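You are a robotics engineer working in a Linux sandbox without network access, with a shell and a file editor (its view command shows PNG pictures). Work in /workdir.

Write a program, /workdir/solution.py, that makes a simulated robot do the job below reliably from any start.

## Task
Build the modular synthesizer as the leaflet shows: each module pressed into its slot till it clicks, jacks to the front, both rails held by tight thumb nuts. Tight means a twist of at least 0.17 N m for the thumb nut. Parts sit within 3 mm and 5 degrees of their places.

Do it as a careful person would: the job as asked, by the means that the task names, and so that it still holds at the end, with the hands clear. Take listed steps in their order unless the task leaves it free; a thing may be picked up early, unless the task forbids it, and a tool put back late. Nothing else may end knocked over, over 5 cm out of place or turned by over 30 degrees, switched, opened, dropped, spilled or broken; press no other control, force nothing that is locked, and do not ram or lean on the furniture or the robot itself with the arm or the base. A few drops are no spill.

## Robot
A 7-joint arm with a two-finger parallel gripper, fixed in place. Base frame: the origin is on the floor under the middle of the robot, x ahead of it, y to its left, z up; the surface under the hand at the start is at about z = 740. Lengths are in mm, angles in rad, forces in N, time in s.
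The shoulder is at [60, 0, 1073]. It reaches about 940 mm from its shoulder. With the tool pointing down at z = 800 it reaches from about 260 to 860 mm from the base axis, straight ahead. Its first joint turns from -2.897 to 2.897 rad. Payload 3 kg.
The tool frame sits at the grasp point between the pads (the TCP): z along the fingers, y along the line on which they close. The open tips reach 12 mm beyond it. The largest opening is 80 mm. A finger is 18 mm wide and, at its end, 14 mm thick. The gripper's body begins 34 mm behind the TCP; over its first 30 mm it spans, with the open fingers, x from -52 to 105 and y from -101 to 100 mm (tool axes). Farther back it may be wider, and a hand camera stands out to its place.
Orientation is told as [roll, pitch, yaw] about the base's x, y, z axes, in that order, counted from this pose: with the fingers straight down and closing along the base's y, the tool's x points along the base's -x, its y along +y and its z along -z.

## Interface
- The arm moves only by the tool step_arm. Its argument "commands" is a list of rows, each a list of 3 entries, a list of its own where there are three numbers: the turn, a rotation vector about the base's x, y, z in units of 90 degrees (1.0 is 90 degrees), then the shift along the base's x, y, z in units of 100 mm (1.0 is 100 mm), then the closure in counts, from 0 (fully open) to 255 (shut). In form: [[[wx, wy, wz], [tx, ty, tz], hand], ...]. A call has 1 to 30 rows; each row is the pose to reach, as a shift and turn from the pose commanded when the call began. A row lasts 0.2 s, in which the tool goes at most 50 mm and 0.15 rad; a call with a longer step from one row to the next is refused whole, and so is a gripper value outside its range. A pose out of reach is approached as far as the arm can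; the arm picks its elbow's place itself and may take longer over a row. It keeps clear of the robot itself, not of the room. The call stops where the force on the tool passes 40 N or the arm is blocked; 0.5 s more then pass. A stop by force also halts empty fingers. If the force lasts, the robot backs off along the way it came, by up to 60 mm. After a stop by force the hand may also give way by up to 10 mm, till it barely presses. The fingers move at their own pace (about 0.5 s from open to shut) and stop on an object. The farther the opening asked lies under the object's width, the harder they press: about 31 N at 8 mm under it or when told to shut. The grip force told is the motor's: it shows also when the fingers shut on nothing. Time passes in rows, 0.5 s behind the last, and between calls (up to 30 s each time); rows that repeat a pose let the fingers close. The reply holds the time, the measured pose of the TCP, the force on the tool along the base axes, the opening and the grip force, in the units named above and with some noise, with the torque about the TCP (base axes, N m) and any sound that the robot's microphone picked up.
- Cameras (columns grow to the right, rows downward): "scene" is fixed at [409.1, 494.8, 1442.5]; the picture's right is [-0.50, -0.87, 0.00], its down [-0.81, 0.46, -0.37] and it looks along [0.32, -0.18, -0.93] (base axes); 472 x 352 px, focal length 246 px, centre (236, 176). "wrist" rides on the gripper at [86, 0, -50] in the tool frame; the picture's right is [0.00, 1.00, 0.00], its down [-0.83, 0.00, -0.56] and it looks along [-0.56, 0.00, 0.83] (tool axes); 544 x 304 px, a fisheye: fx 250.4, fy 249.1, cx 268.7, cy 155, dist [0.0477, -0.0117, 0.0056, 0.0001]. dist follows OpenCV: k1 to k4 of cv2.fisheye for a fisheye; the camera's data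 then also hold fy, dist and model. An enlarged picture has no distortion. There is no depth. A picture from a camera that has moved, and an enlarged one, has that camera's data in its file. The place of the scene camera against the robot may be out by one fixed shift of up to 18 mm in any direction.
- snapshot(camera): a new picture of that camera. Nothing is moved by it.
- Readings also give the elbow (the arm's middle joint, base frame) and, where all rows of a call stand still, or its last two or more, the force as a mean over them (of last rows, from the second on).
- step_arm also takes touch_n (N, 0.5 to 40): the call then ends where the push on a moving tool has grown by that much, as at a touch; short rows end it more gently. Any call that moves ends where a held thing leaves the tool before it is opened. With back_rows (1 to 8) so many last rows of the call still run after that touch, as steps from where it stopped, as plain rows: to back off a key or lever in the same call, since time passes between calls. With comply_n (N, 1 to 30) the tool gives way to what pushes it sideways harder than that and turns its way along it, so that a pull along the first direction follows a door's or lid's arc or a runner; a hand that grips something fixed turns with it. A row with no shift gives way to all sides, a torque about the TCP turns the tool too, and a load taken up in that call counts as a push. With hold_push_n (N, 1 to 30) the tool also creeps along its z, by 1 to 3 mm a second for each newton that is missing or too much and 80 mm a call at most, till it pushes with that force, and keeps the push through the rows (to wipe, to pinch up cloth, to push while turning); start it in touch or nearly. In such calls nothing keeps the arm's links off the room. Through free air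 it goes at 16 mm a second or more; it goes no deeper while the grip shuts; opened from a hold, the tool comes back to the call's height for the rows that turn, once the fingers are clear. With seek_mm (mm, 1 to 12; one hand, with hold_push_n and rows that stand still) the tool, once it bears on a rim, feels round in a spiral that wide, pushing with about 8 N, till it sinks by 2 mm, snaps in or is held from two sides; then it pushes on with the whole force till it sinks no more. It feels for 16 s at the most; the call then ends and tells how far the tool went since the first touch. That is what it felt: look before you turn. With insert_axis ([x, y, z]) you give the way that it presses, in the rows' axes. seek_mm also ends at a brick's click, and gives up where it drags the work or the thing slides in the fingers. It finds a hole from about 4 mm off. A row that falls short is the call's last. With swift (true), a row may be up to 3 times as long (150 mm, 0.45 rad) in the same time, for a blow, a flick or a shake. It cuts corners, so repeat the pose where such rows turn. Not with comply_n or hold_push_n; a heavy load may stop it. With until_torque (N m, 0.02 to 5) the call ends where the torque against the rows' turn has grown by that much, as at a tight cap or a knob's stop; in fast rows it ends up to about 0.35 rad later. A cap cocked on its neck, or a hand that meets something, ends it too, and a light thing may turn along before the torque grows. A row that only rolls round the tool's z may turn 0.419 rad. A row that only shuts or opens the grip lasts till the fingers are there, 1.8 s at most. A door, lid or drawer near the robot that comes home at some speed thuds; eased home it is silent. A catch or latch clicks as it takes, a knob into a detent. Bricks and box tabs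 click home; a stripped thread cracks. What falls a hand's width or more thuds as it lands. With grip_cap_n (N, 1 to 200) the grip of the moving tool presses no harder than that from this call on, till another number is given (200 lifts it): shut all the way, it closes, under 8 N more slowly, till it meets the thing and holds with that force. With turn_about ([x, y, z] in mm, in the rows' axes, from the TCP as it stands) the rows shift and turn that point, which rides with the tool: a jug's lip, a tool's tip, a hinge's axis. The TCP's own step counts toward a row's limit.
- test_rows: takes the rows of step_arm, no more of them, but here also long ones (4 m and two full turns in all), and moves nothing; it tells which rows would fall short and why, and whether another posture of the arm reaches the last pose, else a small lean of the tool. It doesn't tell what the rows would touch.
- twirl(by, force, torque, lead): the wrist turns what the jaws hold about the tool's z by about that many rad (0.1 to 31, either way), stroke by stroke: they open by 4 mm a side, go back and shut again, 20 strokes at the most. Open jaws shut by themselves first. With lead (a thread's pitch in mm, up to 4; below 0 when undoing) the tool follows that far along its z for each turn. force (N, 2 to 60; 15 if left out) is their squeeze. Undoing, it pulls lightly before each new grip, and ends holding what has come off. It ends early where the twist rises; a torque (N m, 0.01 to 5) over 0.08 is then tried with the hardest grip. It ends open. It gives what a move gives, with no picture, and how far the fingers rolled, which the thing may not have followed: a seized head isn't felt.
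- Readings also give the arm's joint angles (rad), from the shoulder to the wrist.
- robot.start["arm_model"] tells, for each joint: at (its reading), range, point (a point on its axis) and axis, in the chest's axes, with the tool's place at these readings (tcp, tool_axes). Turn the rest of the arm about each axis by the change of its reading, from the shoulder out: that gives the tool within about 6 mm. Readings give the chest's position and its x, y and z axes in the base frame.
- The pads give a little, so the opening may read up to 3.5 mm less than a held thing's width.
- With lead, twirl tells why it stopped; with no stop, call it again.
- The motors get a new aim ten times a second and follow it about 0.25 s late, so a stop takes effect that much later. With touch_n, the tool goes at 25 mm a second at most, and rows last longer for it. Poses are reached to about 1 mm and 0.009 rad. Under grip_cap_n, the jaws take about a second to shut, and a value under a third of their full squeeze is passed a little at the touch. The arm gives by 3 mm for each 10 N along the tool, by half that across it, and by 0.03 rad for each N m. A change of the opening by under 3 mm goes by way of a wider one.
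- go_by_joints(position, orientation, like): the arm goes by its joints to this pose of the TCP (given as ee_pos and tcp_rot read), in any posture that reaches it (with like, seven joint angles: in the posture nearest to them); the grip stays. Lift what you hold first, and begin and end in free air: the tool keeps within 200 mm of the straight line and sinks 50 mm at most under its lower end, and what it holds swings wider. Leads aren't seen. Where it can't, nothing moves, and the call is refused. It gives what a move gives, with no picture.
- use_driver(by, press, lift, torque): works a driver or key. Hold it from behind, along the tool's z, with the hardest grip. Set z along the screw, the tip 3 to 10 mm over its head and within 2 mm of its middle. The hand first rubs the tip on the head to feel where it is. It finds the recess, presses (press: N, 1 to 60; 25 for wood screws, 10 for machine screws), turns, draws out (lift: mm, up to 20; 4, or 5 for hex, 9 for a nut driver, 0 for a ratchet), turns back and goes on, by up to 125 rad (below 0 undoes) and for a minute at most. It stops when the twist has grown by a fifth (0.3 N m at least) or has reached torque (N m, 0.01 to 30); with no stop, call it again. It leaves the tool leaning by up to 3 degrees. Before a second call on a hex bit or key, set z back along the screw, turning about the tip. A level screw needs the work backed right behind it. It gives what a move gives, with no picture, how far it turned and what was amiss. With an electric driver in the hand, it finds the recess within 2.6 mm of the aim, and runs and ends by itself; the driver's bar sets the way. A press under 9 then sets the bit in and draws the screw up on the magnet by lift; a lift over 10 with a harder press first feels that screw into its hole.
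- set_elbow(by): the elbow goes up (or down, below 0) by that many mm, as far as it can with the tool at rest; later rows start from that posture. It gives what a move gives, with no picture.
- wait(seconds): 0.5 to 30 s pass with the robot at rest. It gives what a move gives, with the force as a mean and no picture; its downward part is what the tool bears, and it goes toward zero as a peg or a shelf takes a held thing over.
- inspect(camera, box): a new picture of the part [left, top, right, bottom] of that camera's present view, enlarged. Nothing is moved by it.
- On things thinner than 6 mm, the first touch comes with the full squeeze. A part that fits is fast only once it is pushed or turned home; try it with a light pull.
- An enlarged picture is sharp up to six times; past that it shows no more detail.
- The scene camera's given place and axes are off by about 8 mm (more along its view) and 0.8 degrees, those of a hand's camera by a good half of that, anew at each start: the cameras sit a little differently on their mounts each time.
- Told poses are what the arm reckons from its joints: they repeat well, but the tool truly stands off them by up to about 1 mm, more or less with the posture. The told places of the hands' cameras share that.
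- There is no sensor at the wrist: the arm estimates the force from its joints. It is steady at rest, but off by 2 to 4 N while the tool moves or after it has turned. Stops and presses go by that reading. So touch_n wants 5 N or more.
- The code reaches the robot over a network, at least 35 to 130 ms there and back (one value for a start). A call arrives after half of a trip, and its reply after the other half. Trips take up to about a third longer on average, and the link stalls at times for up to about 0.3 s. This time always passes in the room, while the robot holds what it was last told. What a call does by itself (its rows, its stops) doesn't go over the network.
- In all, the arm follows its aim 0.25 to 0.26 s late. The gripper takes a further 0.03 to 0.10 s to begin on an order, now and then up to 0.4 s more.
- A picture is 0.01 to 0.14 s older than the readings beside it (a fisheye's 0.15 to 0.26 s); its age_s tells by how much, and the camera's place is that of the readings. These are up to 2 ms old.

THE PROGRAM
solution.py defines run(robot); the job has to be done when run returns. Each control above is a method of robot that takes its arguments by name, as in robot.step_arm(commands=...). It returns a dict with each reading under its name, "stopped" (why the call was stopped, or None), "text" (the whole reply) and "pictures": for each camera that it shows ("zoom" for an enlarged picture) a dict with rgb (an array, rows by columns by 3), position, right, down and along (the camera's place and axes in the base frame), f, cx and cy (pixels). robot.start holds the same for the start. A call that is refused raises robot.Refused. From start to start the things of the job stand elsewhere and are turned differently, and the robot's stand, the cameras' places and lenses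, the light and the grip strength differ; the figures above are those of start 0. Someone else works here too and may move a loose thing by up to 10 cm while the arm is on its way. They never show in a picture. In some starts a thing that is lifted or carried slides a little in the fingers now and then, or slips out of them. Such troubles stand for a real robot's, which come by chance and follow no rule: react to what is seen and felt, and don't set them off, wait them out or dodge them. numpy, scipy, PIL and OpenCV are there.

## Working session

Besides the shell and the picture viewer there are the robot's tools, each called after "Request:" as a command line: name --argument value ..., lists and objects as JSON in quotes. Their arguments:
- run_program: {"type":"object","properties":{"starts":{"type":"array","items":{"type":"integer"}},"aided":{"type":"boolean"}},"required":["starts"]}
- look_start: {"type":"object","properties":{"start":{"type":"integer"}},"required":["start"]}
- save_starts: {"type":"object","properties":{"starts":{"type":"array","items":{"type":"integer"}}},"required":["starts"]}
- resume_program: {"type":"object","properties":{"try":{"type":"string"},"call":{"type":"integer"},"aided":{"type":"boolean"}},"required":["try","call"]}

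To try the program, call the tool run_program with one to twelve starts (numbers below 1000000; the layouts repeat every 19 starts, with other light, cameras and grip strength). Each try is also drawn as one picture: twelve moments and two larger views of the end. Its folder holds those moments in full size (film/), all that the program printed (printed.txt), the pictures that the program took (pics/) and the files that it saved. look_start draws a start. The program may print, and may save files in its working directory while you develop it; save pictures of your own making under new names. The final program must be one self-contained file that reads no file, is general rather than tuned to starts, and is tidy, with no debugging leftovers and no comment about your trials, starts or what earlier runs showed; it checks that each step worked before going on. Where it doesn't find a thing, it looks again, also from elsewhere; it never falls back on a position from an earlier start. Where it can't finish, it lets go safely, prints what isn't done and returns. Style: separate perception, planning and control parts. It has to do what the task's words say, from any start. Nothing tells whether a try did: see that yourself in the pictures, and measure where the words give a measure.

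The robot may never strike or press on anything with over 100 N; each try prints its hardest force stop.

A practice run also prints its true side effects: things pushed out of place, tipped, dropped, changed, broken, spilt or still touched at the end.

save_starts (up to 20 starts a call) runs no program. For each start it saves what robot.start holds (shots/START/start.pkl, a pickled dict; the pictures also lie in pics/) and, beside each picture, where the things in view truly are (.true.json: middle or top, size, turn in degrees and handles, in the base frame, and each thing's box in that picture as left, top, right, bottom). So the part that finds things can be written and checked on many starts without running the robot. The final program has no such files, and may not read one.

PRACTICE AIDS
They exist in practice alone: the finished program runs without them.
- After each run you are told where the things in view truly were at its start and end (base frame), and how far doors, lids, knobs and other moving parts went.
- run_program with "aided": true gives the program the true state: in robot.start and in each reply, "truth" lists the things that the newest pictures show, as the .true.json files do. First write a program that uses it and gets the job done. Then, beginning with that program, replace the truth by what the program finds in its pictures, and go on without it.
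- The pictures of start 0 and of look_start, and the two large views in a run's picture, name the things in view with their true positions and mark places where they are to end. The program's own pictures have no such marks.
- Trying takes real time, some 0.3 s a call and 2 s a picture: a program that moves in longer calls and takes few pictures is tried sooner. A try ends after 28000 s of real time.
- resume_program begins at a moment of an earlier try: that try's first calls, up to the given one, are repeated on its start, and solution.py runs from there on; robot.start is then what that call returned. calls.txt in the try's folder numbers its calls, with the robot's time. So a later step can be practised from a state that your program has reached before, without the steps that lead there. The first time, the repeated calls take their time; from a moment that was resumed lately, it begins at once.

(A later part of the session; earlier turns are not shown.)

View /tmp/all.png

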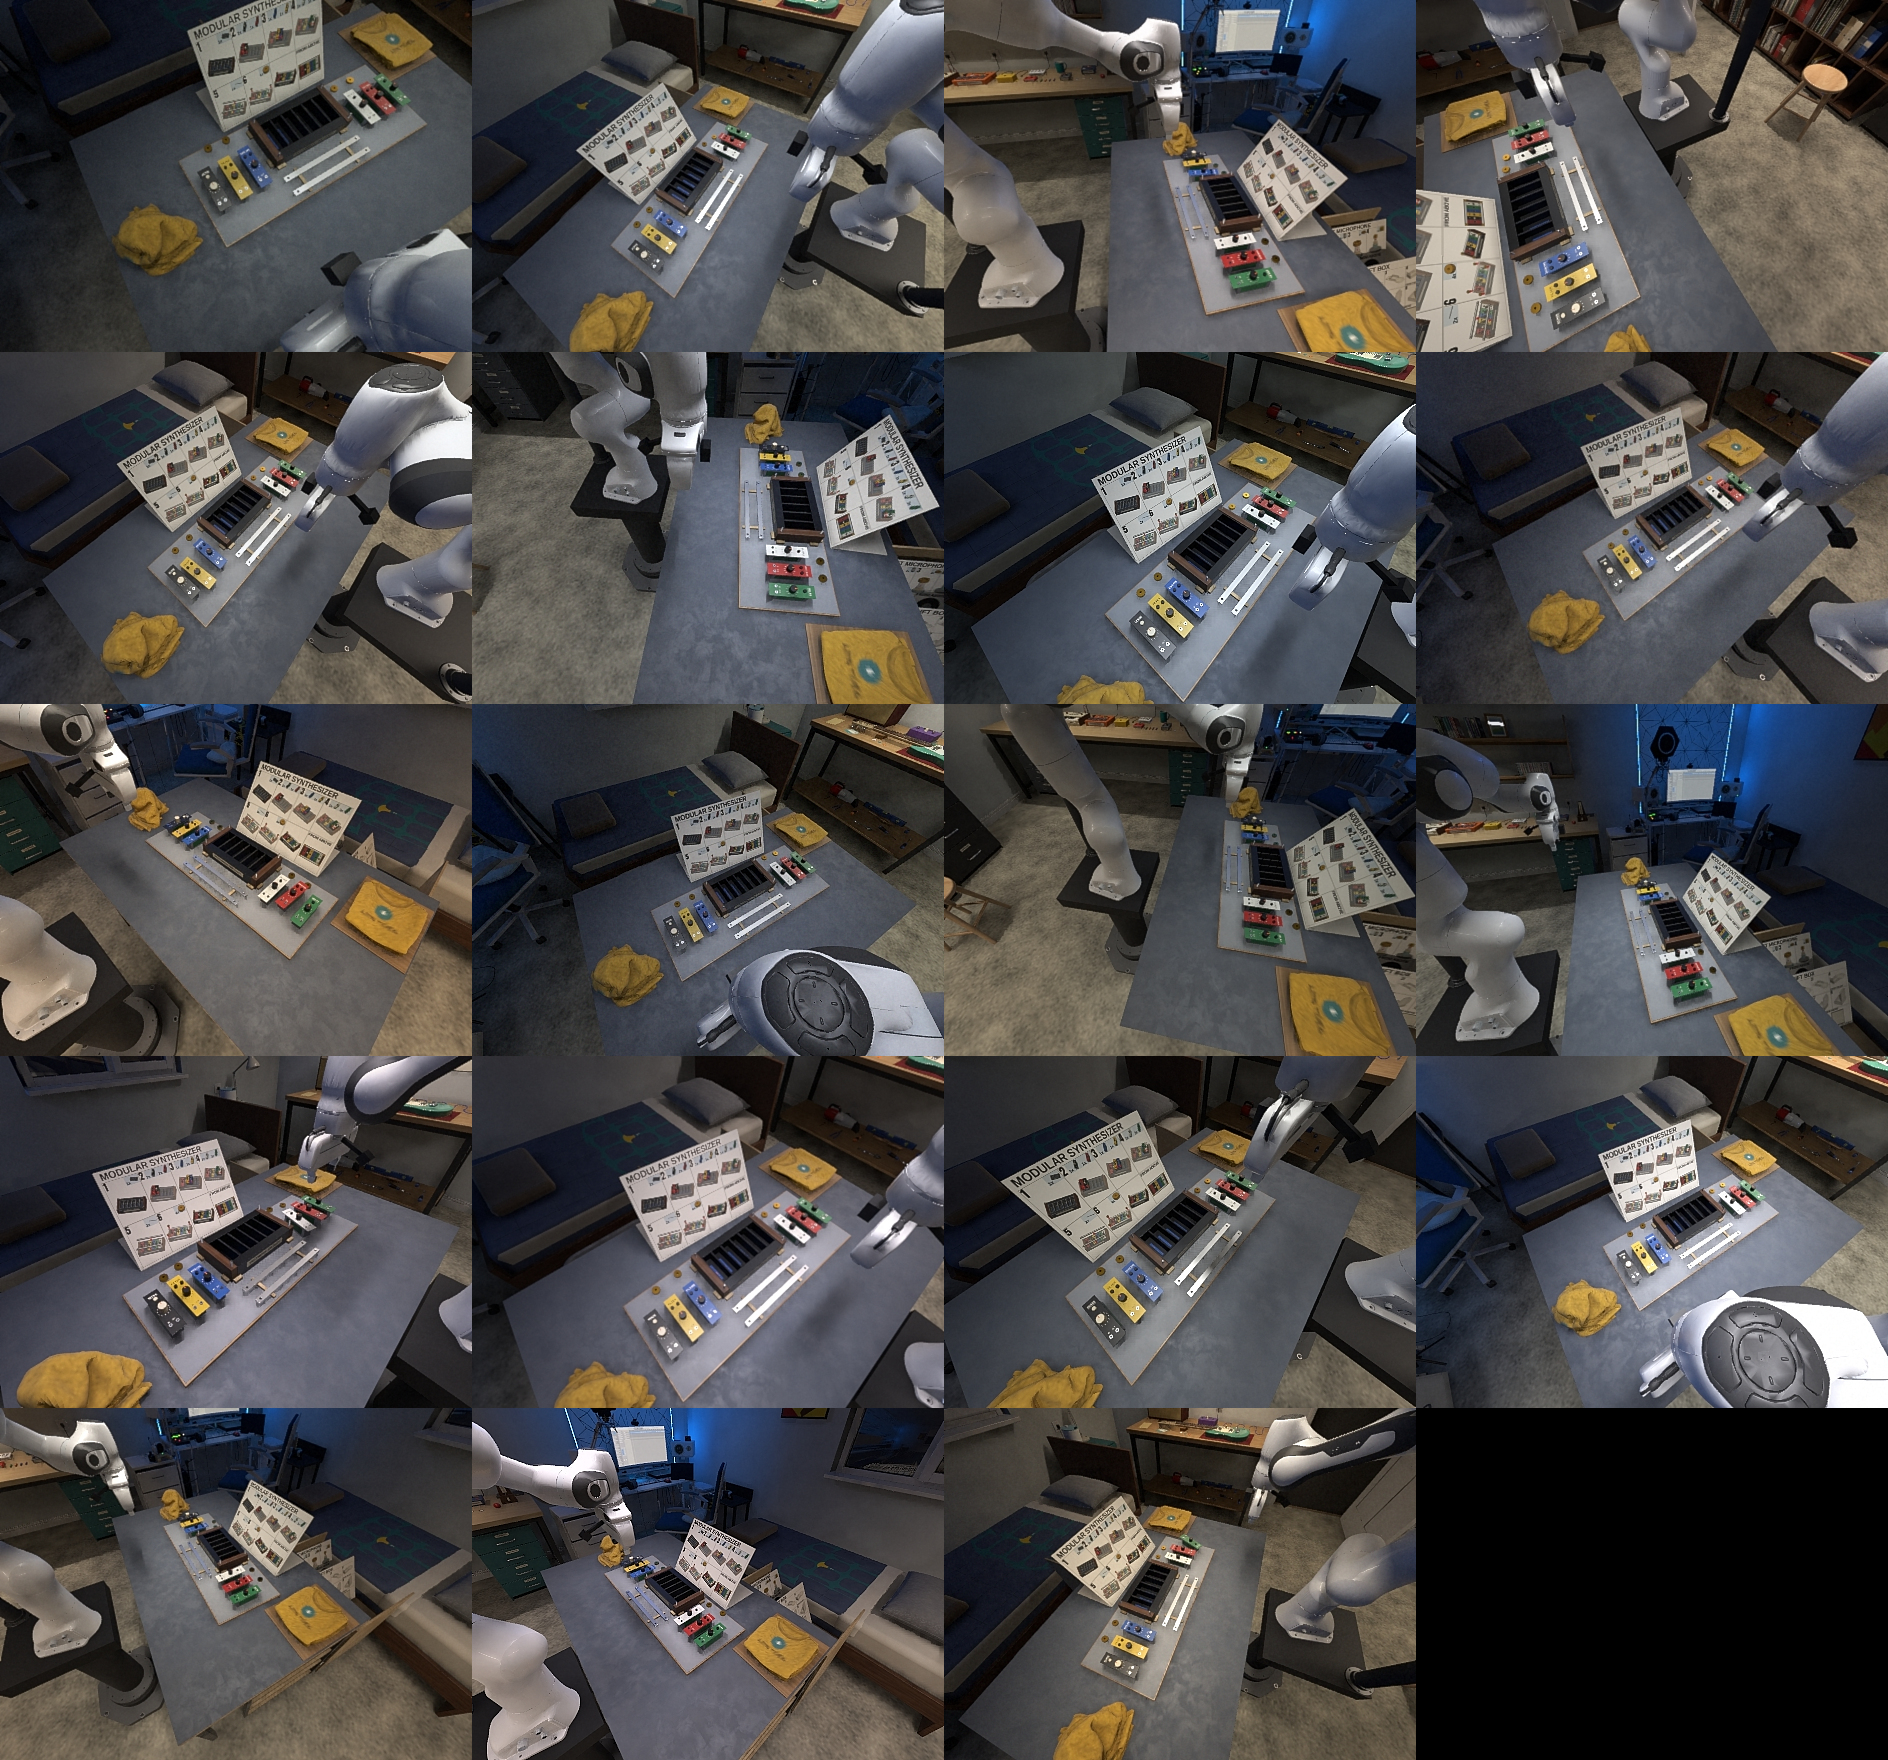

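View /tmp/allw.png

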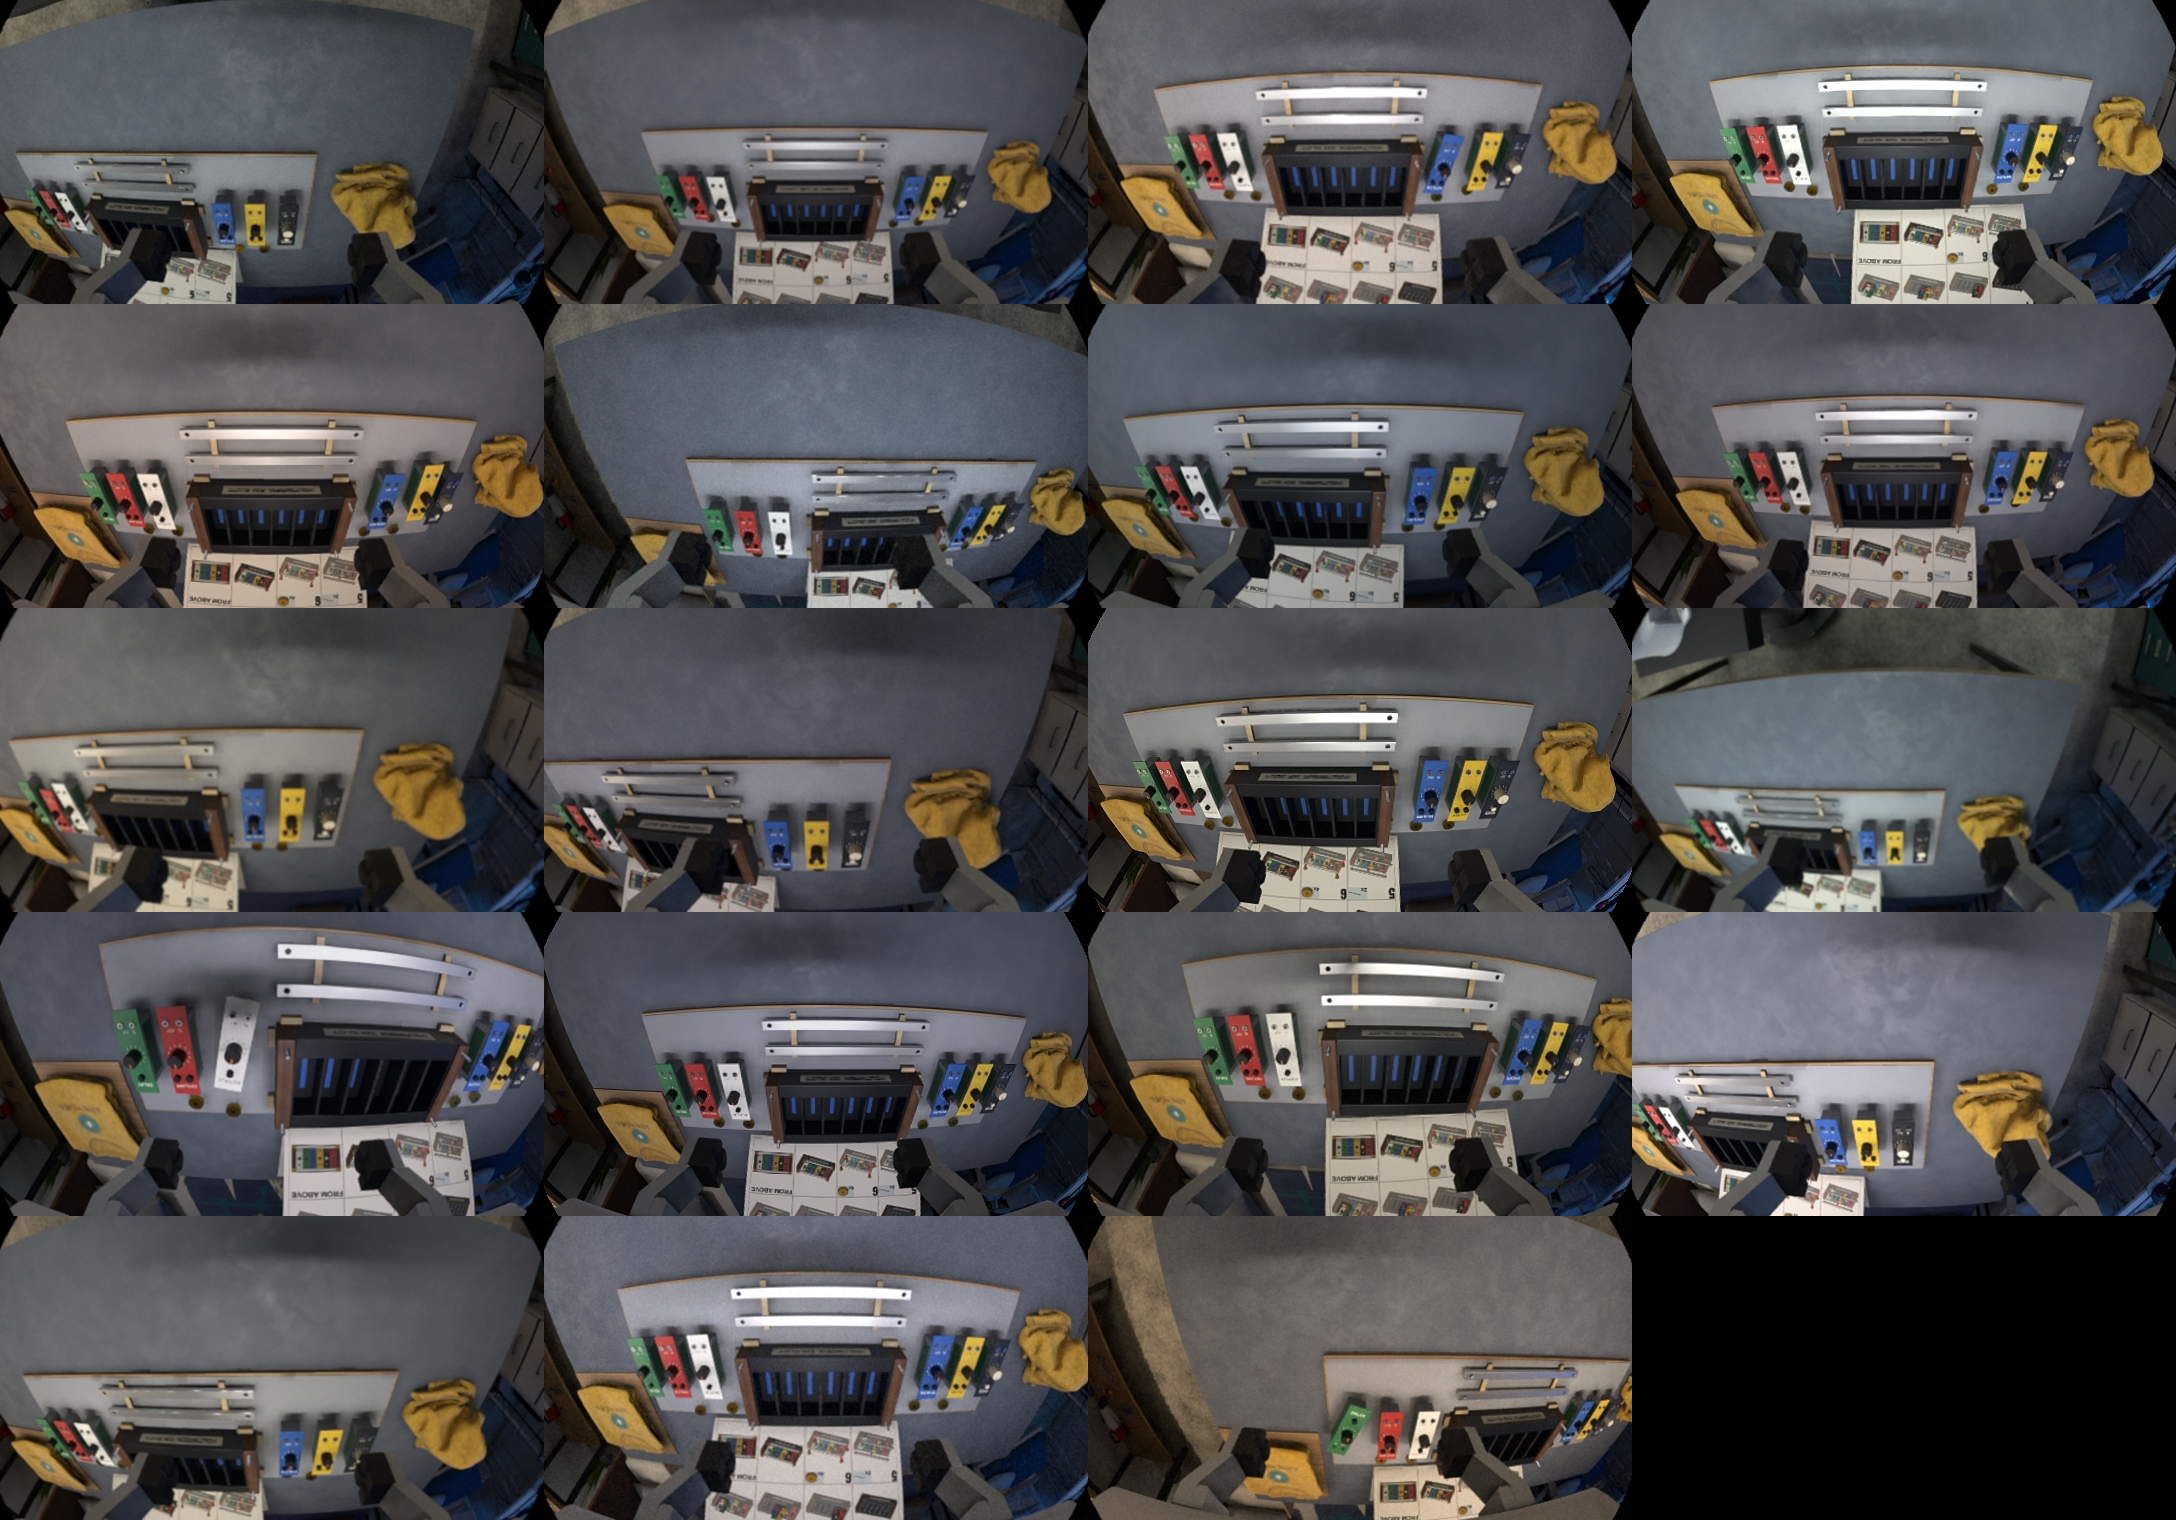

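```bash
cd /workdir; mkdir -p dev; cat > dev/base.py <<'E'
import numpy as np, cv2, pickle
from scipy.spatial.transform import Rotation as Rot
R0=np.diag([-1.,1.,-1.])
def Rm(roll=0,pitch=0,yaw=0): return Rot.from_euler('xyz',[roll,pitch,yaw]).as_matrix()
class A:
    def __init__(s,robot):
        s.r=robot; s.last=robot.start; s.hand=0; s.sync(); s.n=0
    def sync(s):
        s.p=np.array(s.last['ee_pos'],float); s.R=Rm(*s.last['tcp_rot'])
    def log(s,tag,r=None):
        r=r or s.last
        extra=[l for l in r['text'].split('\n') if l.split(':')[0] not in('time_s','ee_pos','tcp_rot','contact_force','ft_torque','finger_gap','grasp_force','joint angles','elbow','chest position','chest axes','pictures')]
        print(tag,r.get('time_s'),r.get('ee_pos'),r.get('tcp_rot'),'F',r.get('contact_force'),'T',r.get('ft_torque'),'gap',r.get('finger_gap'),r.get('grasp_force'),'stop',r['stopped'],extra)
    def move(s,p=None,R=None,hand=None,step=45,hold=0,tag='mv',**kw):
        p=s.p if p is None else np.array(p,float); R=s.R if R is None else R
        if hand is not None: s.hand=hand
        d=p-s.p; w=Rot.from_matrix(R@s.R.T).as_rotvec()
        n=max(1,int(np.ceil(np.linalg.norm(d)/step)),int(np.ceil(np.linalg.norm(w)/0.14)))
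        if n+hold>30:
            s.move(s.p+d/2,Rot.from_rotvec(w/2).as_matrix()@s.R,step=step,**kw)
            if s.last['stopped']: return s.last
            return s.move(p,R,step=step,hold=hold,tag=tag,**kw)
        rows=[[(w*min(i,n)/n/(np.pi/2)).tolist(),(d*min(i,n)/n/100).tolist(),s.hand] for i in range(1,n+1+hold)]
        s.last=s.r.step_arm(commands=rows,**kw)
        s.p,s.R=p,R
        if s.last['stopped'] or 'hold_push_n' in kw or 'comply_n' in kw: s.sync()
        s.log(tag)
        return s.last
    def save(s,name,r):
        pickle.dump(r,open(name+'.pkl','wb'))
    def snap(s,name,cam='wrist'):
        r=s.r.snapshot(camera=cam); s.save(name,r); return r
    def zoom(s,name,box,cam='wrist'):
        r=s.r.inspect(camera=cam,box=box); s.save(name,r); return r
E
cat dev/base.py > solution.py; cat >> solution.py <<'E'
def run(robot):
    import time
    a=A(robot)
    print(dir(robot))
    t=time.time()
    r=a.move([640,160,1000],Rm(0,-0.6,0),hold=2); print(r['text'],r.keys(),r['pictures'].keys(),time.time()-t)
    r=a.snap('leaf'); print(r['text'],r.keys(),time.time()-t)
    r=a.zoom('leaf1',[130,20,410,260]); print(r['text'],r.keys(),{k:(v if k!='rgb' else v.shape) for k,v in r['pictures']['zoom'].items()},time.time()-t)
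    a.move([720,160,950],Rm(0,-0.6,0),hold=2)
    a.snap('leafb')
    a.zoom('leaf2',[90,0,280,150]);a.zoom('leaf3',[260,0,450,150]);a.zoom('leaf4',[90,120,280,270]);a.zoom('leaf5',[260,120,450,270])
    a.move([660,160,930],Rm(0,0,0),hold=2)
    a.snap('case'); a.zoom('case1',[60,20,280,240]); a.zoom('case2',[260,20,480,240])
    a.move([720,160,930],Rm(0,0.59,0),hold=2)
    a.snap('caset'); a.zoom('caset1',[80,40,280,260]); a.zoom('caset2',[260,40,460,260])
    a.move([640,-105,900],Rm(0,0,0),hold=2)
    a.snap('m'); a.zoom('m1',[130,20,410,280])
    a.move([640,425,900],Rm(0,0,0),hold=2)
    a.snap('n'); a.zoom('n1',[130,20,410,280])
    a.move([540,160,850],Rm(0,0,0),hold=2)
    a.snap('r'); a.zoom('r1',[20,20,280,280])
E
```

```text
(no output)
```

Request:
run_program --starts '[4]' --aided true

```text
start 4: the program ran to its end; ended at 18 s after 26 calls; force stops 0; side effects: none; picture: runs/003_start4/film.png
truly, at the start (base frame, mm): clamp rail middle [556.0, 160.0, 766.0], turned -90.0 degrees; clamp rail middle [508.0, 160.0, 766.0], turned -90.0 degrees; oscillator module middle [630.0, -105.0, 786.0], turned -90.0 degrees; noise module middle [630.0, 490.0, 786.0], turned -90.0 degrees; filter module middle [612.0, 436.0, 786.0], turned -87.0 degrees; envelope module middle [630.0, 360.0, 786.0], turned -90.0 degrees; delay module middle [630.0, -170.0, 786.0], turned -90.0 degrees; output module middle [630.0, -40.0, 786.0], turned -90.0 degrees; thumb nut middle [745.0, 430.0, 760.0], turned -90.0 degrees; thumb nut middle [745.0, 360.0, 760.0], turned -90.0 degrees; thumb nut middle [745.0, -40.0, 760.0], turned -90.0 degrees; thumb nut middle [745.0, -110.0, 760.0], turned -90.0 degrees; grey kit board middle [630.0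, 160.0, 753.0], turned -90.0 degrees; module case middle [682.0, 160.0, 790.0], turned -90.0 degrees
truly, at the end (base frame, mm): clamp rail middle [556.0, 160.0, 766.0], turned -90.0 degrees; clamp rail middle [508.0, 160.0, 766.0], turned -90.0 degrees; oscillator module middle [630.0, -105.0, 786.0], turned -90.0 degrees; noise module middle [630.0, 490.0, 786.0], turned -90.0 degrees; filter module middle [612.0, 436.0, 786.0], turned -87.0 degrees; envelope module middle [630.0, 360.0, 786.0], turned -90.0 degrees; delay module middle [630.0, -170.0, 786.0], turned -90.0 degrees; output module middle [630.0, -40.0, 786.0], turned -90.0 degrees; thumb nut middle [745.0, 430.0, 760.0], turned -90.0 degrees; thumb nut middle [745.0, 360.0, 760.0], turned -90.0 degrees; grey kit board middle [630.0, 160.0, 753.0], turned -90.0 degrees; module case middle [682.0, 160.0, 790.0], turned -90.0 degrees; synthesizer leaflet middle [912.0, 172.0, 873.0], turned -92.0 degrees
40.2, 159.8, 1000.7]
tcp_rot: [0.001, -0.6, 0.0]
contact_force: [1.6, -1.6, -1.3]
mean force: [1.8, -1.55, -1.16]
ft_torque: [0.08, 0.17, -0.01]
finger_gap: 80.0
grasp_force: 0.0
joint angles: [0.171, 0.108, 0.037, 2.321, -0.771, 0.169, 0.935]
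elbow: [173.9, 22.8, 1377.9]
joints allow a turn about the tool's z of: [1.222, -4.712]
chest position: [0.1, -0.0, 1073.1]
chest axes: [[1.0, 0.0, 0.0], [0.0, 1.0, 0.0], [0.0, 0.0, 1.0]] dict_keys(['stopped', 'text', 'time_s', 'ee_pos', 'tcp_rot', 'contact_force', 'mean force', 'ft_torque', 'finger_gap', 'grasp_force', 'joint angles', 'elbow', "joints allow a turn about the tool's z of", 'chest position', 'chest axes', 'truth', 'pictures']) dict_keys([]) 1.3320059776306152
taken dict_keys(['stopped', 'text', 'taken', 'truth', 'pictures']) 3.086592197418213
1.59 times; it has an f, cx and cy of its own dict_keys(['stopped', 'text', '1.59 times; it has an f, cx and cy of its own', 'truth', 'pictures']) {'position': array([539.8, 159.3, 992.9]), 'right': array([-0.0013,  1.    ,  0.0031]), 'down': array([ 0.3652, -0.0025,  0.9309]), 'along': array([ 0.9309,  0.0023, -0.3652]), 'f': 398.8, 'cx': 268.7, 'cy': 305.4, 'age_s': 0.231, 'rgb': (544, 544, 3)} 4.3068413734436035
mv 3.6 [720.5, 159.6, 950.2] [0.001, -0.6, 0.0] F [2.1, -0.1, -0.5] T [0.13, 0.29, -0.04] gap 80.0 0.2 stop None ['mean force: [1.86, -1.19, -1.08]', "joints allow a turn about the tool's z of: [2.618, -4.887]"]
mv 6.1 [659.4, 160.2, 930.2] [0.003, -0.001, 0.002] F [1.6, 0.0, 0.9] T [0.1, 0.28, -0.16] gap 80.0 0.1 stop None ['mean force: [1.34, 0.26, 0.89]', "joints allow a turn about the tool's z of: [1.745, -4.538]"]
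mv 9.0 [718.3, 158.8, 929.7] [-0.002, 0.583, -0.004] F [1.2, 0.8, 1.7] T [-0.15, -0.04, -0.04] gap 80.0 0.0 stop None ['mean force: [0.79, 0.88, 1.94]', "joints allow a turn about the tool's z of: [0.0, 0.0]"]
mv 11.8 [640.2, -105.6, 899.9] [0.002, 0.002, 0.002] F [1.7, -1.1, 1.0] T [0.09, 0.28, -0.15] gap 80.0 0.1 stop None ['mean force: [1.45, -0.36, 0.81]', "joints allow a turn about the tool's z of: [2.793, -4.014]"]
mv 15.3 [639.9, 424.8, 900.1] [0.0, 0.002, 0.002] F [1.0, -0.2, 0.1] T [0.08, 0.09, -0.07] gap 80.0 0.0 stop None ['mean force: [1.4, -0.09, 0.46]', "joints allow a turn about the tool's z of: [1.571, -4.712]"]
mv 17.8 [540.4, 159.4, 850.2] [0.002, 0.002, 0.002] F [0.9, 0.9, -1.0] T [-0.1, 0.18, -0.01] gap 80.0 0.1 stop None ['mean force: [0.95, 0.13, -0.47]', "joints allow a turn about the tool's z of: [1.745, -4.712]"]
```

```bash
cd /workdir/runs/003_start4; ls . pics; cat calls.txt; head -c 1500 printed.txt; python3 -c "
import pickle
for t in pickle.load(open('leaf.pkl','rb'))['truth']: print(t)
for t in pickle.load(open('case.pkl','rb'))['truth']: print(t)"
```

```text
.:
calls.txt
case.pkl
case1.pkl
case2.pkl
caset.pkl
caset1.pkl
caset2.pkl
film
film.png
leaf.pkl
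leaf1.pkl
leaf2.pkl
leaf3.pkl
leaf4.pkl
leaf5.pkl
leafb.pkl
m.pkl
m1.pkl
n.pkl
n1.pkl
pics
printed.txt
r.pkl
r1.pkl
solution.py

pics:
000_scene.json
000_scene.png
000_wrist.json
000_wrist.png
002_wrist.json
002_wrist.png
003_zoom.json
003_zoom.png
005_wrist.json
005_wrist.png
006_zoom.json
006_zoom.png
007_zoom.json
007_zoom.png
008_zoom.json
008_zoom.png
009_zoom.json
009_zoom.png
012_wrist.json
012_wrist.png
013_zoom.json
013_zoom.png
014_zoom.json
014_zoom.png
016_wrist.json
016_wrist.png
017_zoom.json
017_zoom.png
018_zoom.json
018_zoom.png
021_wrist.json
021_wrist.png
022_zoom.json
022_zoom.png
024_wrist.json
024_wrist.png
025_zoom.json
025_zoom.png
028_wrist.json
028_wrist.png
029_zoom.json
029_zoom.png
1 2.0 s step_arm
2 2.0 s snapshot
3 2.1 s inspect
4 3.6 s step_arm
5 3.7 s snapshot
6 3.8 s inspect
7 3.8 s inspect
8 3.9 s inspect
9 4.1 s inspect
10 6.1 s step_arm
11 6.1 s snapshot
12 6.2 s inspect
13 6.3 s inspect
14 9.0 s step_arm
15 9.1 s snapshot
16 9.1 s inspect
17 9.2 s inspect
18 11.8 s step_arm
19 11.8 s snapshot
20 11.9 s inspect
21 15.3 s step_arm
22 15.3 s snapshot
23 15.4 s inspect
24 17.8 s step_arm
25 17.8 s snapshot
26 17.9 s inspect
['Refused', '__class__', '__delattr__', '__dict__', '__dir__', '__doc__', '__eq__', '__firstlineno__', '__format__', '__ge__', '__getattr__', '__getattribute__', '__getstate__', '__gt__', '__hash__', '__init__', '__init_subclass__', '__le__', '__lt__', '__module__', '__ne__', '__new__', '__reduce__', '__reduce_ex__', '__repr__', '__setattr__', '__sizeof__', '__static_attributes__', '__str__', '__subclasshook__', '__weakref__', '_answer', '_n', 'start']
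mv 2.0 [640.2, 159.8, 1000.7] [0.001, -0.6, 0.0] F [1.6, -1.6, -1.3] T [0.08, 0.17, -0.01] gap 80.0 0.0 stop None ['mean force: [1.8, -1.55, -1.16]', "joints allow a turn about the tool's z of: [1.222, -4.712]"]
time_s: 2.0
ee_pos: [640.2, 159.8, 1000.7]
tcp_rot: [0.001, -0.6, 0.0]
contact_force: [1.6, -1.6, -1.3]
mean force: [1.8, -1.55, -1.16]
ft_torque: [0.08, 0.17, -0.01]
finger_gap: 80.0
grasp_force: 0.0
joint angles: [0.171, 0.108, 0.037, 2.321, -0.771, 0.169, 0.935]
elbow: [173.9, 22.8, 1377.9]
joints allow a turn about the tool's z of: [1.222, -4.712]
chest position: [0.1, -0.0, 1073.1]
chest axes: [[1.0, 0.0, 0.0], [0.0, 1.0, 0.0], [0.0, 0.0, 1.0]] dict_keys(['stopped', 'text', 'time_s', 'ee_pos', 'tcp_rot', 'contact_force', 'mean force', 'ft_torque', 'finger_gap', 'grasp_force', 'joint angles', 'elbow', "joints allow a turn about the tool's z of", 'chest position', 'chest axes', 'truth', 'pictures']) dict_keys([]) 1.3320059776306152
taken dict_keys(['stopped', 'text', 'taken', 'truth', 'pictures']) 3.086592197418213
1{'name': 'clamp rail', 'centre': [556.0, 160.0, 766.0], 'size': [280.0, 16.0, 8.0], 'yaw': -90.0, 'tilt': 0, 'foot_top_z': [762.0, 770.0]}
{'name': 'clamp rail', 'centre': [508.0, 160.0, 766.0], 'size': [280.0, 16.0, 8.0], 'yaw': -90.0, 'tilt': 0, 'foot_top_z': [762.0, 770.0]}
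{'name': 'oscillator module', 'centre': [630.0, -105.0, 786.0], 'size': [38.0, 133.0, 64.0], 'yaw': -90.0, 'tilt': 0, 'foot_top_z': [754.0, 818.0]}
{'name': 'noise module', 'centre': [630.0, 490.0, 786.0], 'size': [38.0, 133.0, 64.0], 'yaw': -90.0, 'tilt': 0, 'foot_top_z': [754.0, 818.0]}
{'name': 'filter module', 'centre': [612.0, 436.0, 786.0], 'size': [38.0, 133.0, 64.0], 'yaw': -87.0, 'tilt': 0, 'foot_top_z': [754.0, 818.0]}
{'name': 'envelope module', 'centre': [630.0, 360.0, 786.0], 'size': [38.0, 133.0, 64.0], 'yaw': -90.0, 'tilt': 0, 'foot_top_z': [754.0, 818.0]}
{'name': 'delay module', 'centre': [630.0, -170.0, 786.0], 'size': [38.0, 133.0, 64.0], 'yaw': -90.0, 'tilt': 0, 'foot_top_z': [754.0, 818.0]}
{'name': 'output module', 'centre': [630.0, -40.0, 786.0], 'size': [38.0, 133.0, 64.0], 'yaw': -90.0, 'tilt': 0, 'foot_top_z': [754.0, 818.0]}
{'name': 'thumb nut', 'centre': [745.0, 430.0, 760.0], 'size': [25.0, 25.0, 13.0], 'yaw': -90.0, 'tilt': 0, 'foot_top_z': [754.0, 767.0]}
{'name': 'thumb nut', 'centre': [745.0, 360.0, 760.0], 'size': [25.0, 25.0, 13.0], 'yaw': -90.0, 'tilt': 0, 'foot_top_z': [754.0, 767.0]}
{'name': 'thumb nut', 'centre': [745.0, -40.0, 760.0], 'size': [25.0, 25.0, 13.0], 'yaw': -90.0, 'tilt': 0, 'foot_top_z': [754.0, 767.0]}
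{'name': 'thumb nut', 'centre': [745.0, -110.0, 760.0], 'size': [25.0, 25.0, 13.0], 'yaw': -90.0, 'tilt': 0, 'foot_top_z': [754.0, 767.0]}
{'name': 'module case', 'centre': [682.0, 160.0, 790.0], 'size': [280.0, 156.0, 73.0], 'yaw': -90.0, 'tilt': 0, 'foot_top_z': [754.0, 827.0]}
{'name': 'grey kit board', 'centre': [630.0, 160.0, 753.0], 'size': [760.0, 300.0, 26.0], 'yaw': -90.0, 'tilt': 0, 'foot_top_z': [740.0, 766.0]}
{'name': 'synthesizer leaflet', 'centre': [912.0, 172.0, 873.0], 'size': [420.0, 193.0, 265.0], 'yaw': -92.0, 'tilt': 0, 'foot_top_z': [740.0, 1005.0]}
{'name': 'clamp rail', 'centre': [556.0, 160.0, 766.0], 'size': [280.0, 16.0, 8.0], 'yaw': -90.0, 'tilt': 0, 'foot_top_z': [762.0, 770.0]}
{'name': 'clamp rail', 'centre': [508.0, 160.0, 766.0], 'size': [280.0, 16.0, 8.0], 'yaw': -90.0, 'tilt': 0, 'foot_top_z': [762.0, 770.0]}
{'name': 'oscillator module', 'centre': [630.0, -105.0, 786.0], 'size': [38.0, 133.0, 64.0], 'yaw': -90.0, 'tilt': 0, 'foot_top_z': [754.0, 818.0]}
{'name': 'noise module', 'centre': [630.0, 490.0, 786.0], 'size': [38.0, 133.0, 64.0], 'yaw': -90.0, 'tilt': 0, 'foot_top_z': [754.0, 818.0]}
{'name': 'filter module', 'centre': [612.0, 436.0, 786.0], 'size': [38.0, 133.0, 64.0], 'yaw': -87.0, 'tilt': 0, 'foot_top_z': [754.0, 818.0]}
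{'name': 'envelope module', 'centre': [630.0, 360.0, 786.0], 'size': [38.0, 133.0, 64.0], 'yaw': -90.0, 'tilt': 0, 'foot_top_z': [754.0, 818.0]}
{'name': 'delay module', 'centre': [630.0, -170.0, 786.0], 'size': [38.0, 133.0, 64.0], 'yaw': -90.0, 'tilt': 0, 'foot_top_z': [754.0, 818.0]}
{'name': 'output module', 'centre': [630.0, -40.0, 786.0], 'size': [38.0, 133.0, 64.0], 'yaw': -90.0, 'tilt': 0, 'foot_top_z': [754.0, 818.0]}
{'name': 'thumb nut', 'centre': [745.0, 430.0, 760.0], 'size': [25.0, 25.0, 13.0], 'yaw': -90.0, 'tilt': 0, 'foot_top_z': [754.0, 767.0]}
{'name': 'thumb nut', 'centre': [745.0, 360.0, 760.0], 'size': [25.0, 25.0, 13.0], 'yaw': -90.0, 'tilt': 0, 'foot_top_z': [754.0, 767.0]}
{'name': 'thumb nut', 'centre': [745.0, -40.0, 760.0], 'size': [25.0, 25.0, 13.0], 'yaw': -90.0, 'tilt': 0, 'foot_top_z': [754.0, 767.0]}
{'name': 'thumb nut', 'centre': [745.0, -110.0, 760.0], 'size': [25.0, 25.0, 13.0], 'yaw': -90.0, 'tilt': 0, 'foot_top_z': [754.0, 767.0]}
{'name': 'module case', 'centre': [682.0, 160.0, 790.0], 'size': [280.0, 156.0, 73.0], 'yaw': -90.0, 'tilt': 0, 'foot_top_z': [754.0, 827.0]}
{'name': 'grey kit board', 'centre': [630.0, 160.0, 753.0], 'size': [760.0, 300.0, 26.0], 'yaw': -90.0, 'tilt': 0, 'foot_top_z': [740.0, 766.0]}
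{'name': 'synthesizer leaflet', 'centre': [912.0, 172.0, 873.0], 'size': [420.0, 193.0, 265.0], 'yaw': -92.0, 'tilt': 0, 'foot_top_z': [740.0, 1005.0]}
```

View /workdir/runs/003_start4/film.png

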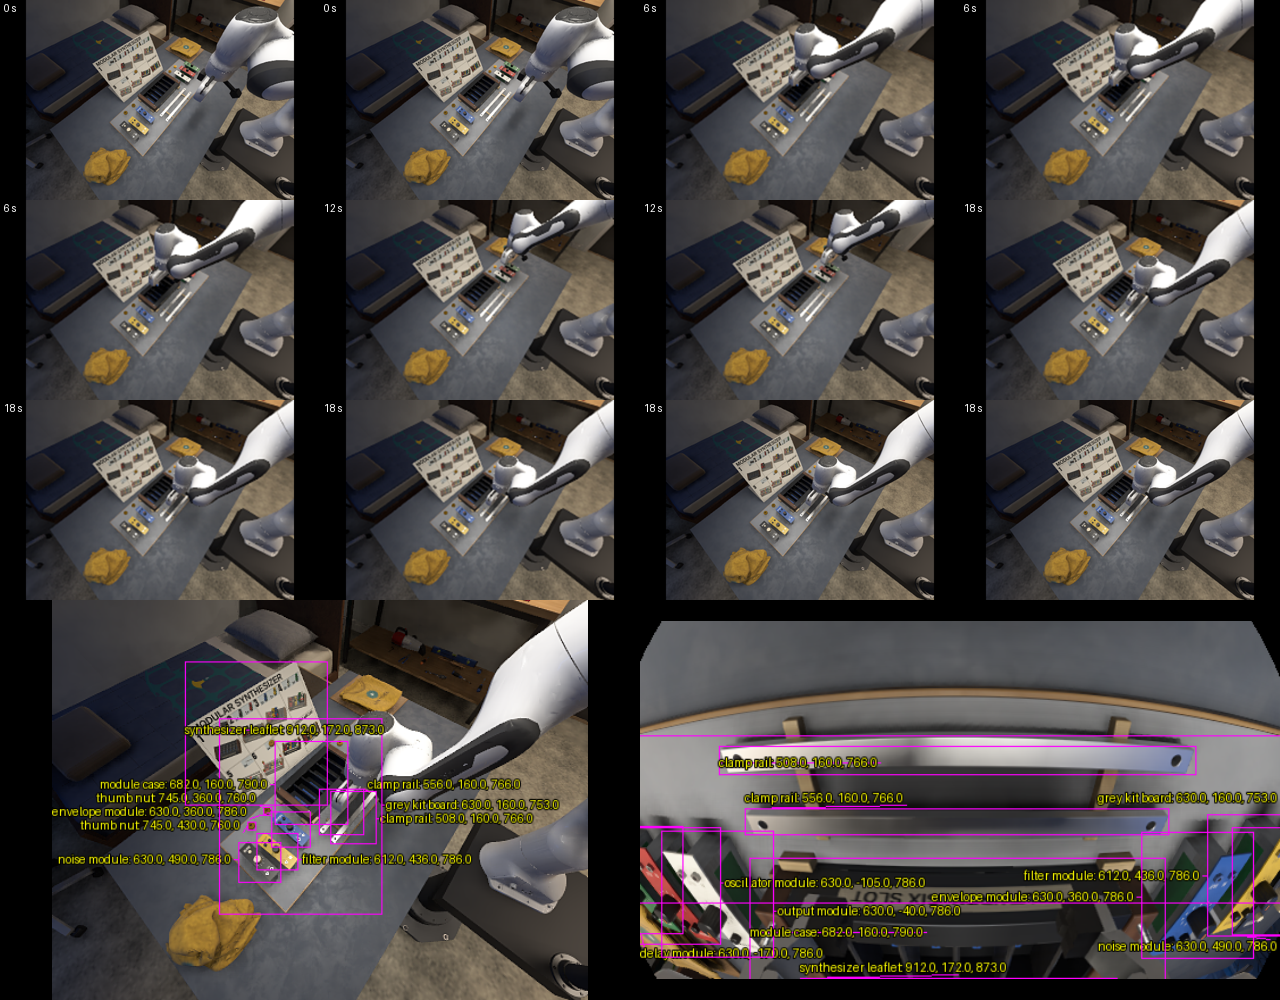

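```bash
cd /workdir; cat > dev/mont.py <<'E'
import sys,cv2,numpy as np
# usage: mont.py out cols rot scale files...
out,cols,rot,sc=sys.argv[1],int(sys.argv[2]),int(sys.argv[3]),float(sys.argv[4])
ims=[cv2.imread(f) for f in sys.argv[5:]]
if rot: ims=[i[::-1,::-1] for i in ims]
ims=[cv2.resize(i,None,fx=sc,fy=sc,interpolation=cv2.INTER_CUBIC if sc>1 else cv2.INTER_AREA) for i in ims]
H=max(i.shape[0] for i in ims);W=max(i.shape[1] for i in ims)
rows=(len(ims)+cols-1)//cols
M=np.zeros((rows*H,cols*W,3),np.uint8)
for k,i in enumerate(ims):
    y,x=k//cols*H,k%cols*W
    M[y:y+i.shape[0],x:x+i.shape[1]]=i
    cv2.putText(M,sys.argv[5+k].split('/')[-1][:-4],(x+2,y+12),0,0.4,(0,255,255))
cv2.imwrite(out,M)
E
P=runs/003_start4/pics; python3 dev/mont.py /tmp/a.png 2 1 1.3 $P/003_zoom.png $P/005_wrist.png $P/009_zoom.png $P/008_zoom.png $P/007_zoom.png $P/006_zoom.png
```

```text
(no output)
```

View /tmp/a.png

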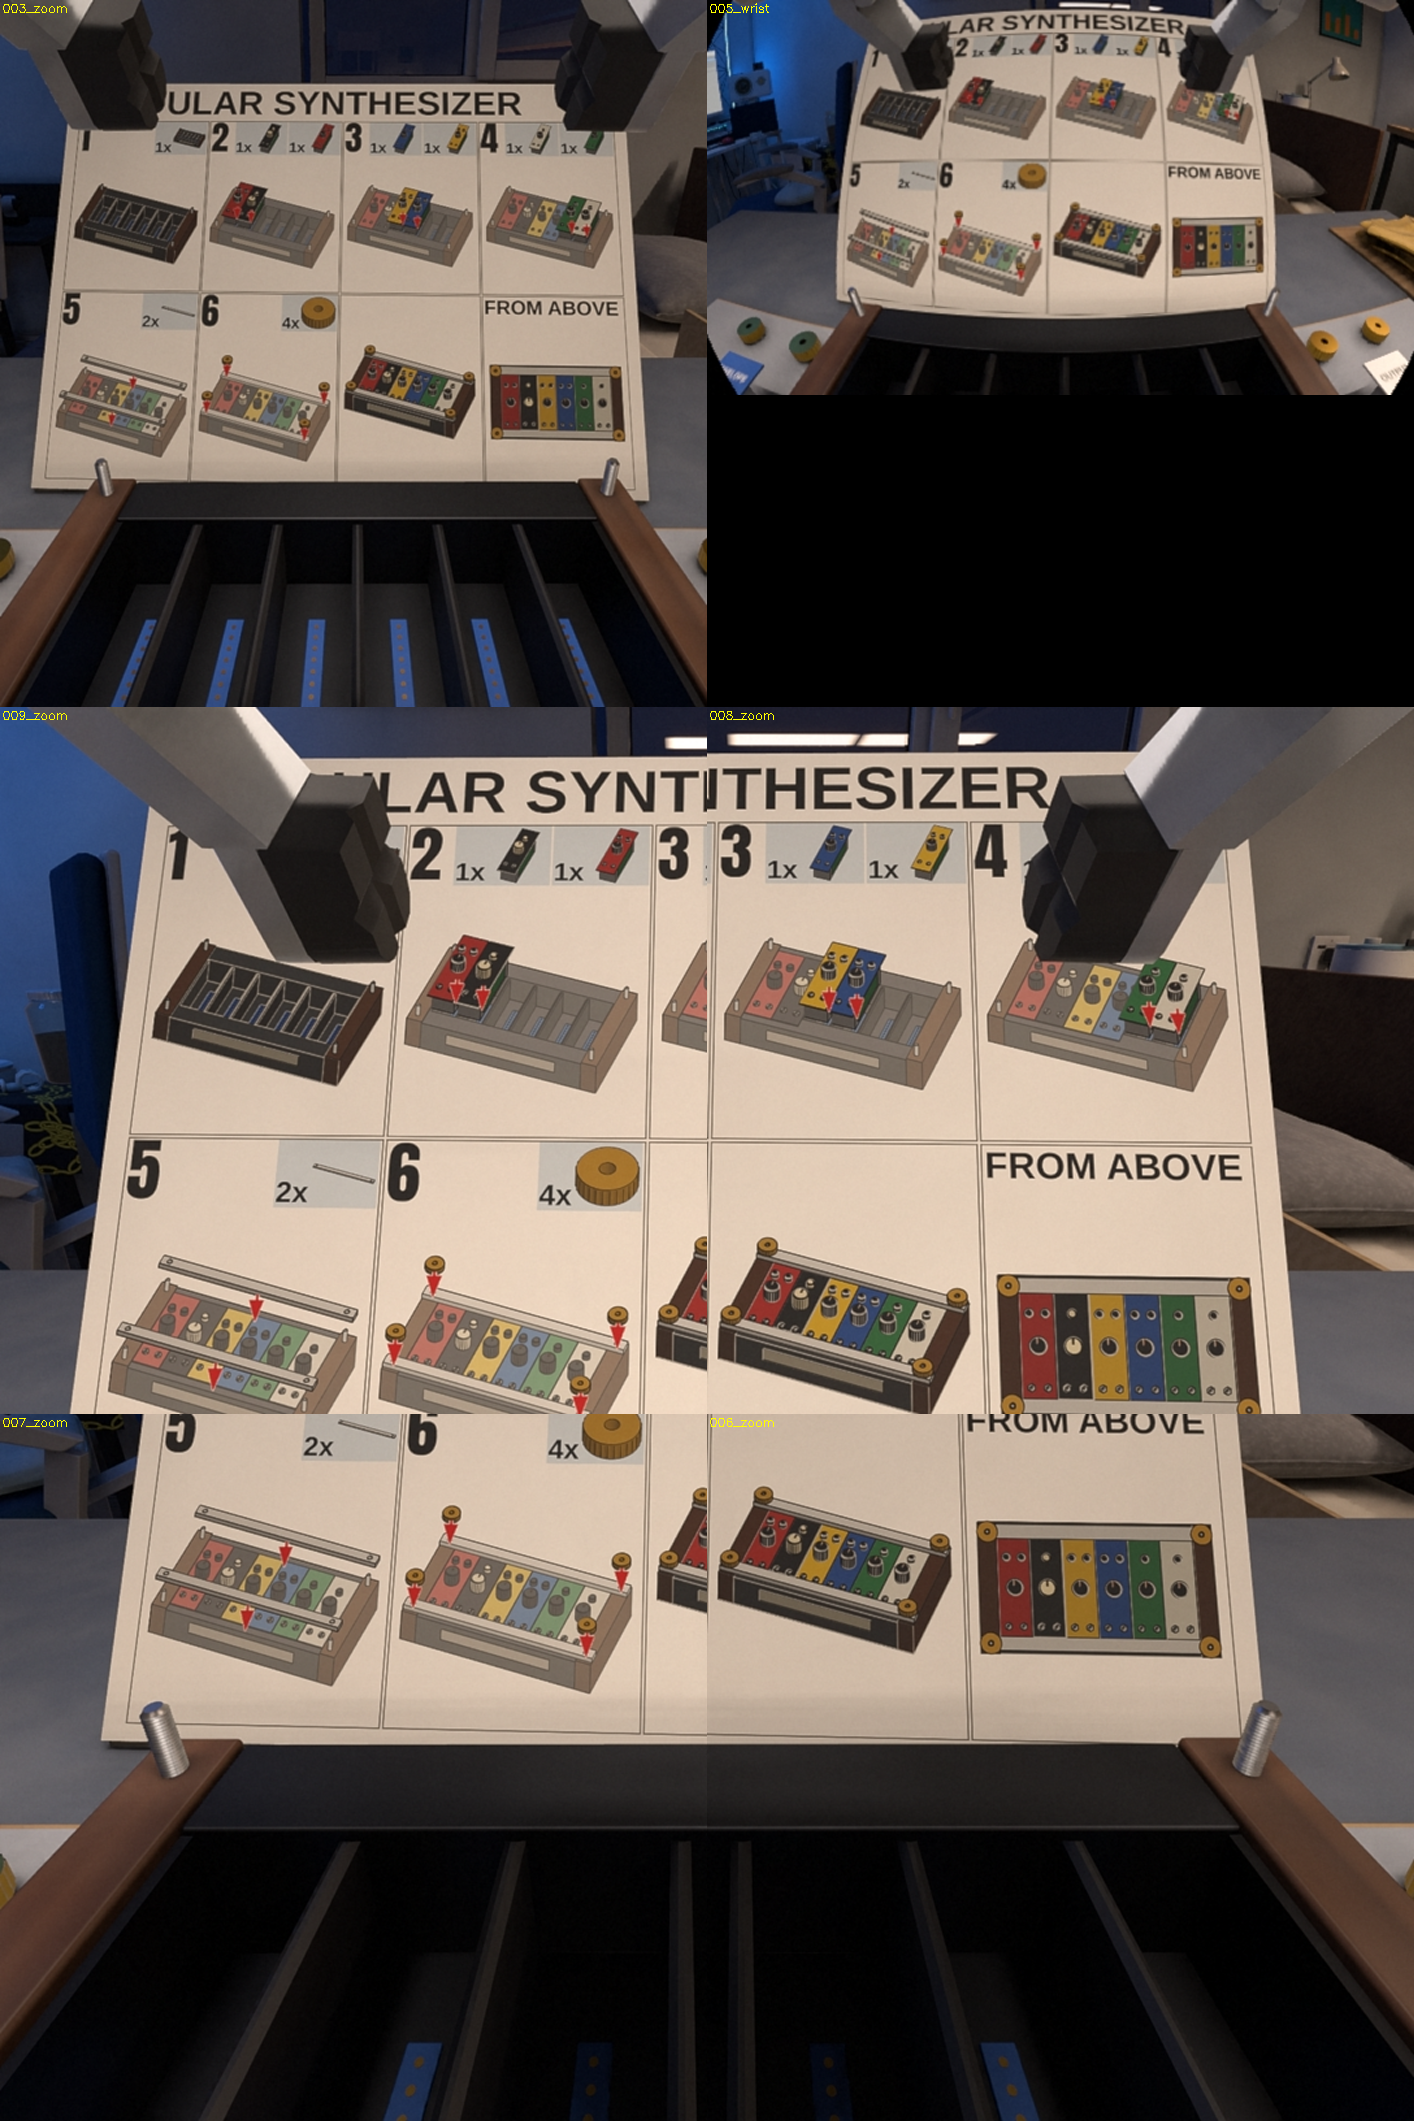

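```bash
cd /workdir; P=runs/003_start4/pics; python3 dev/mont.py /tmp/a.png 2 1 1.3 $P/014_zoom.png $P/013_zoom.png $P/018_zoom.png $P/017_zoom.png; python3 dev/mont.py /tmp/b.png 2 1 1.4 $P/025_zoom.png $P/022_zoom.png $P/029_zoom.png $P/021_wrist.png
```

```text
(no output)
```

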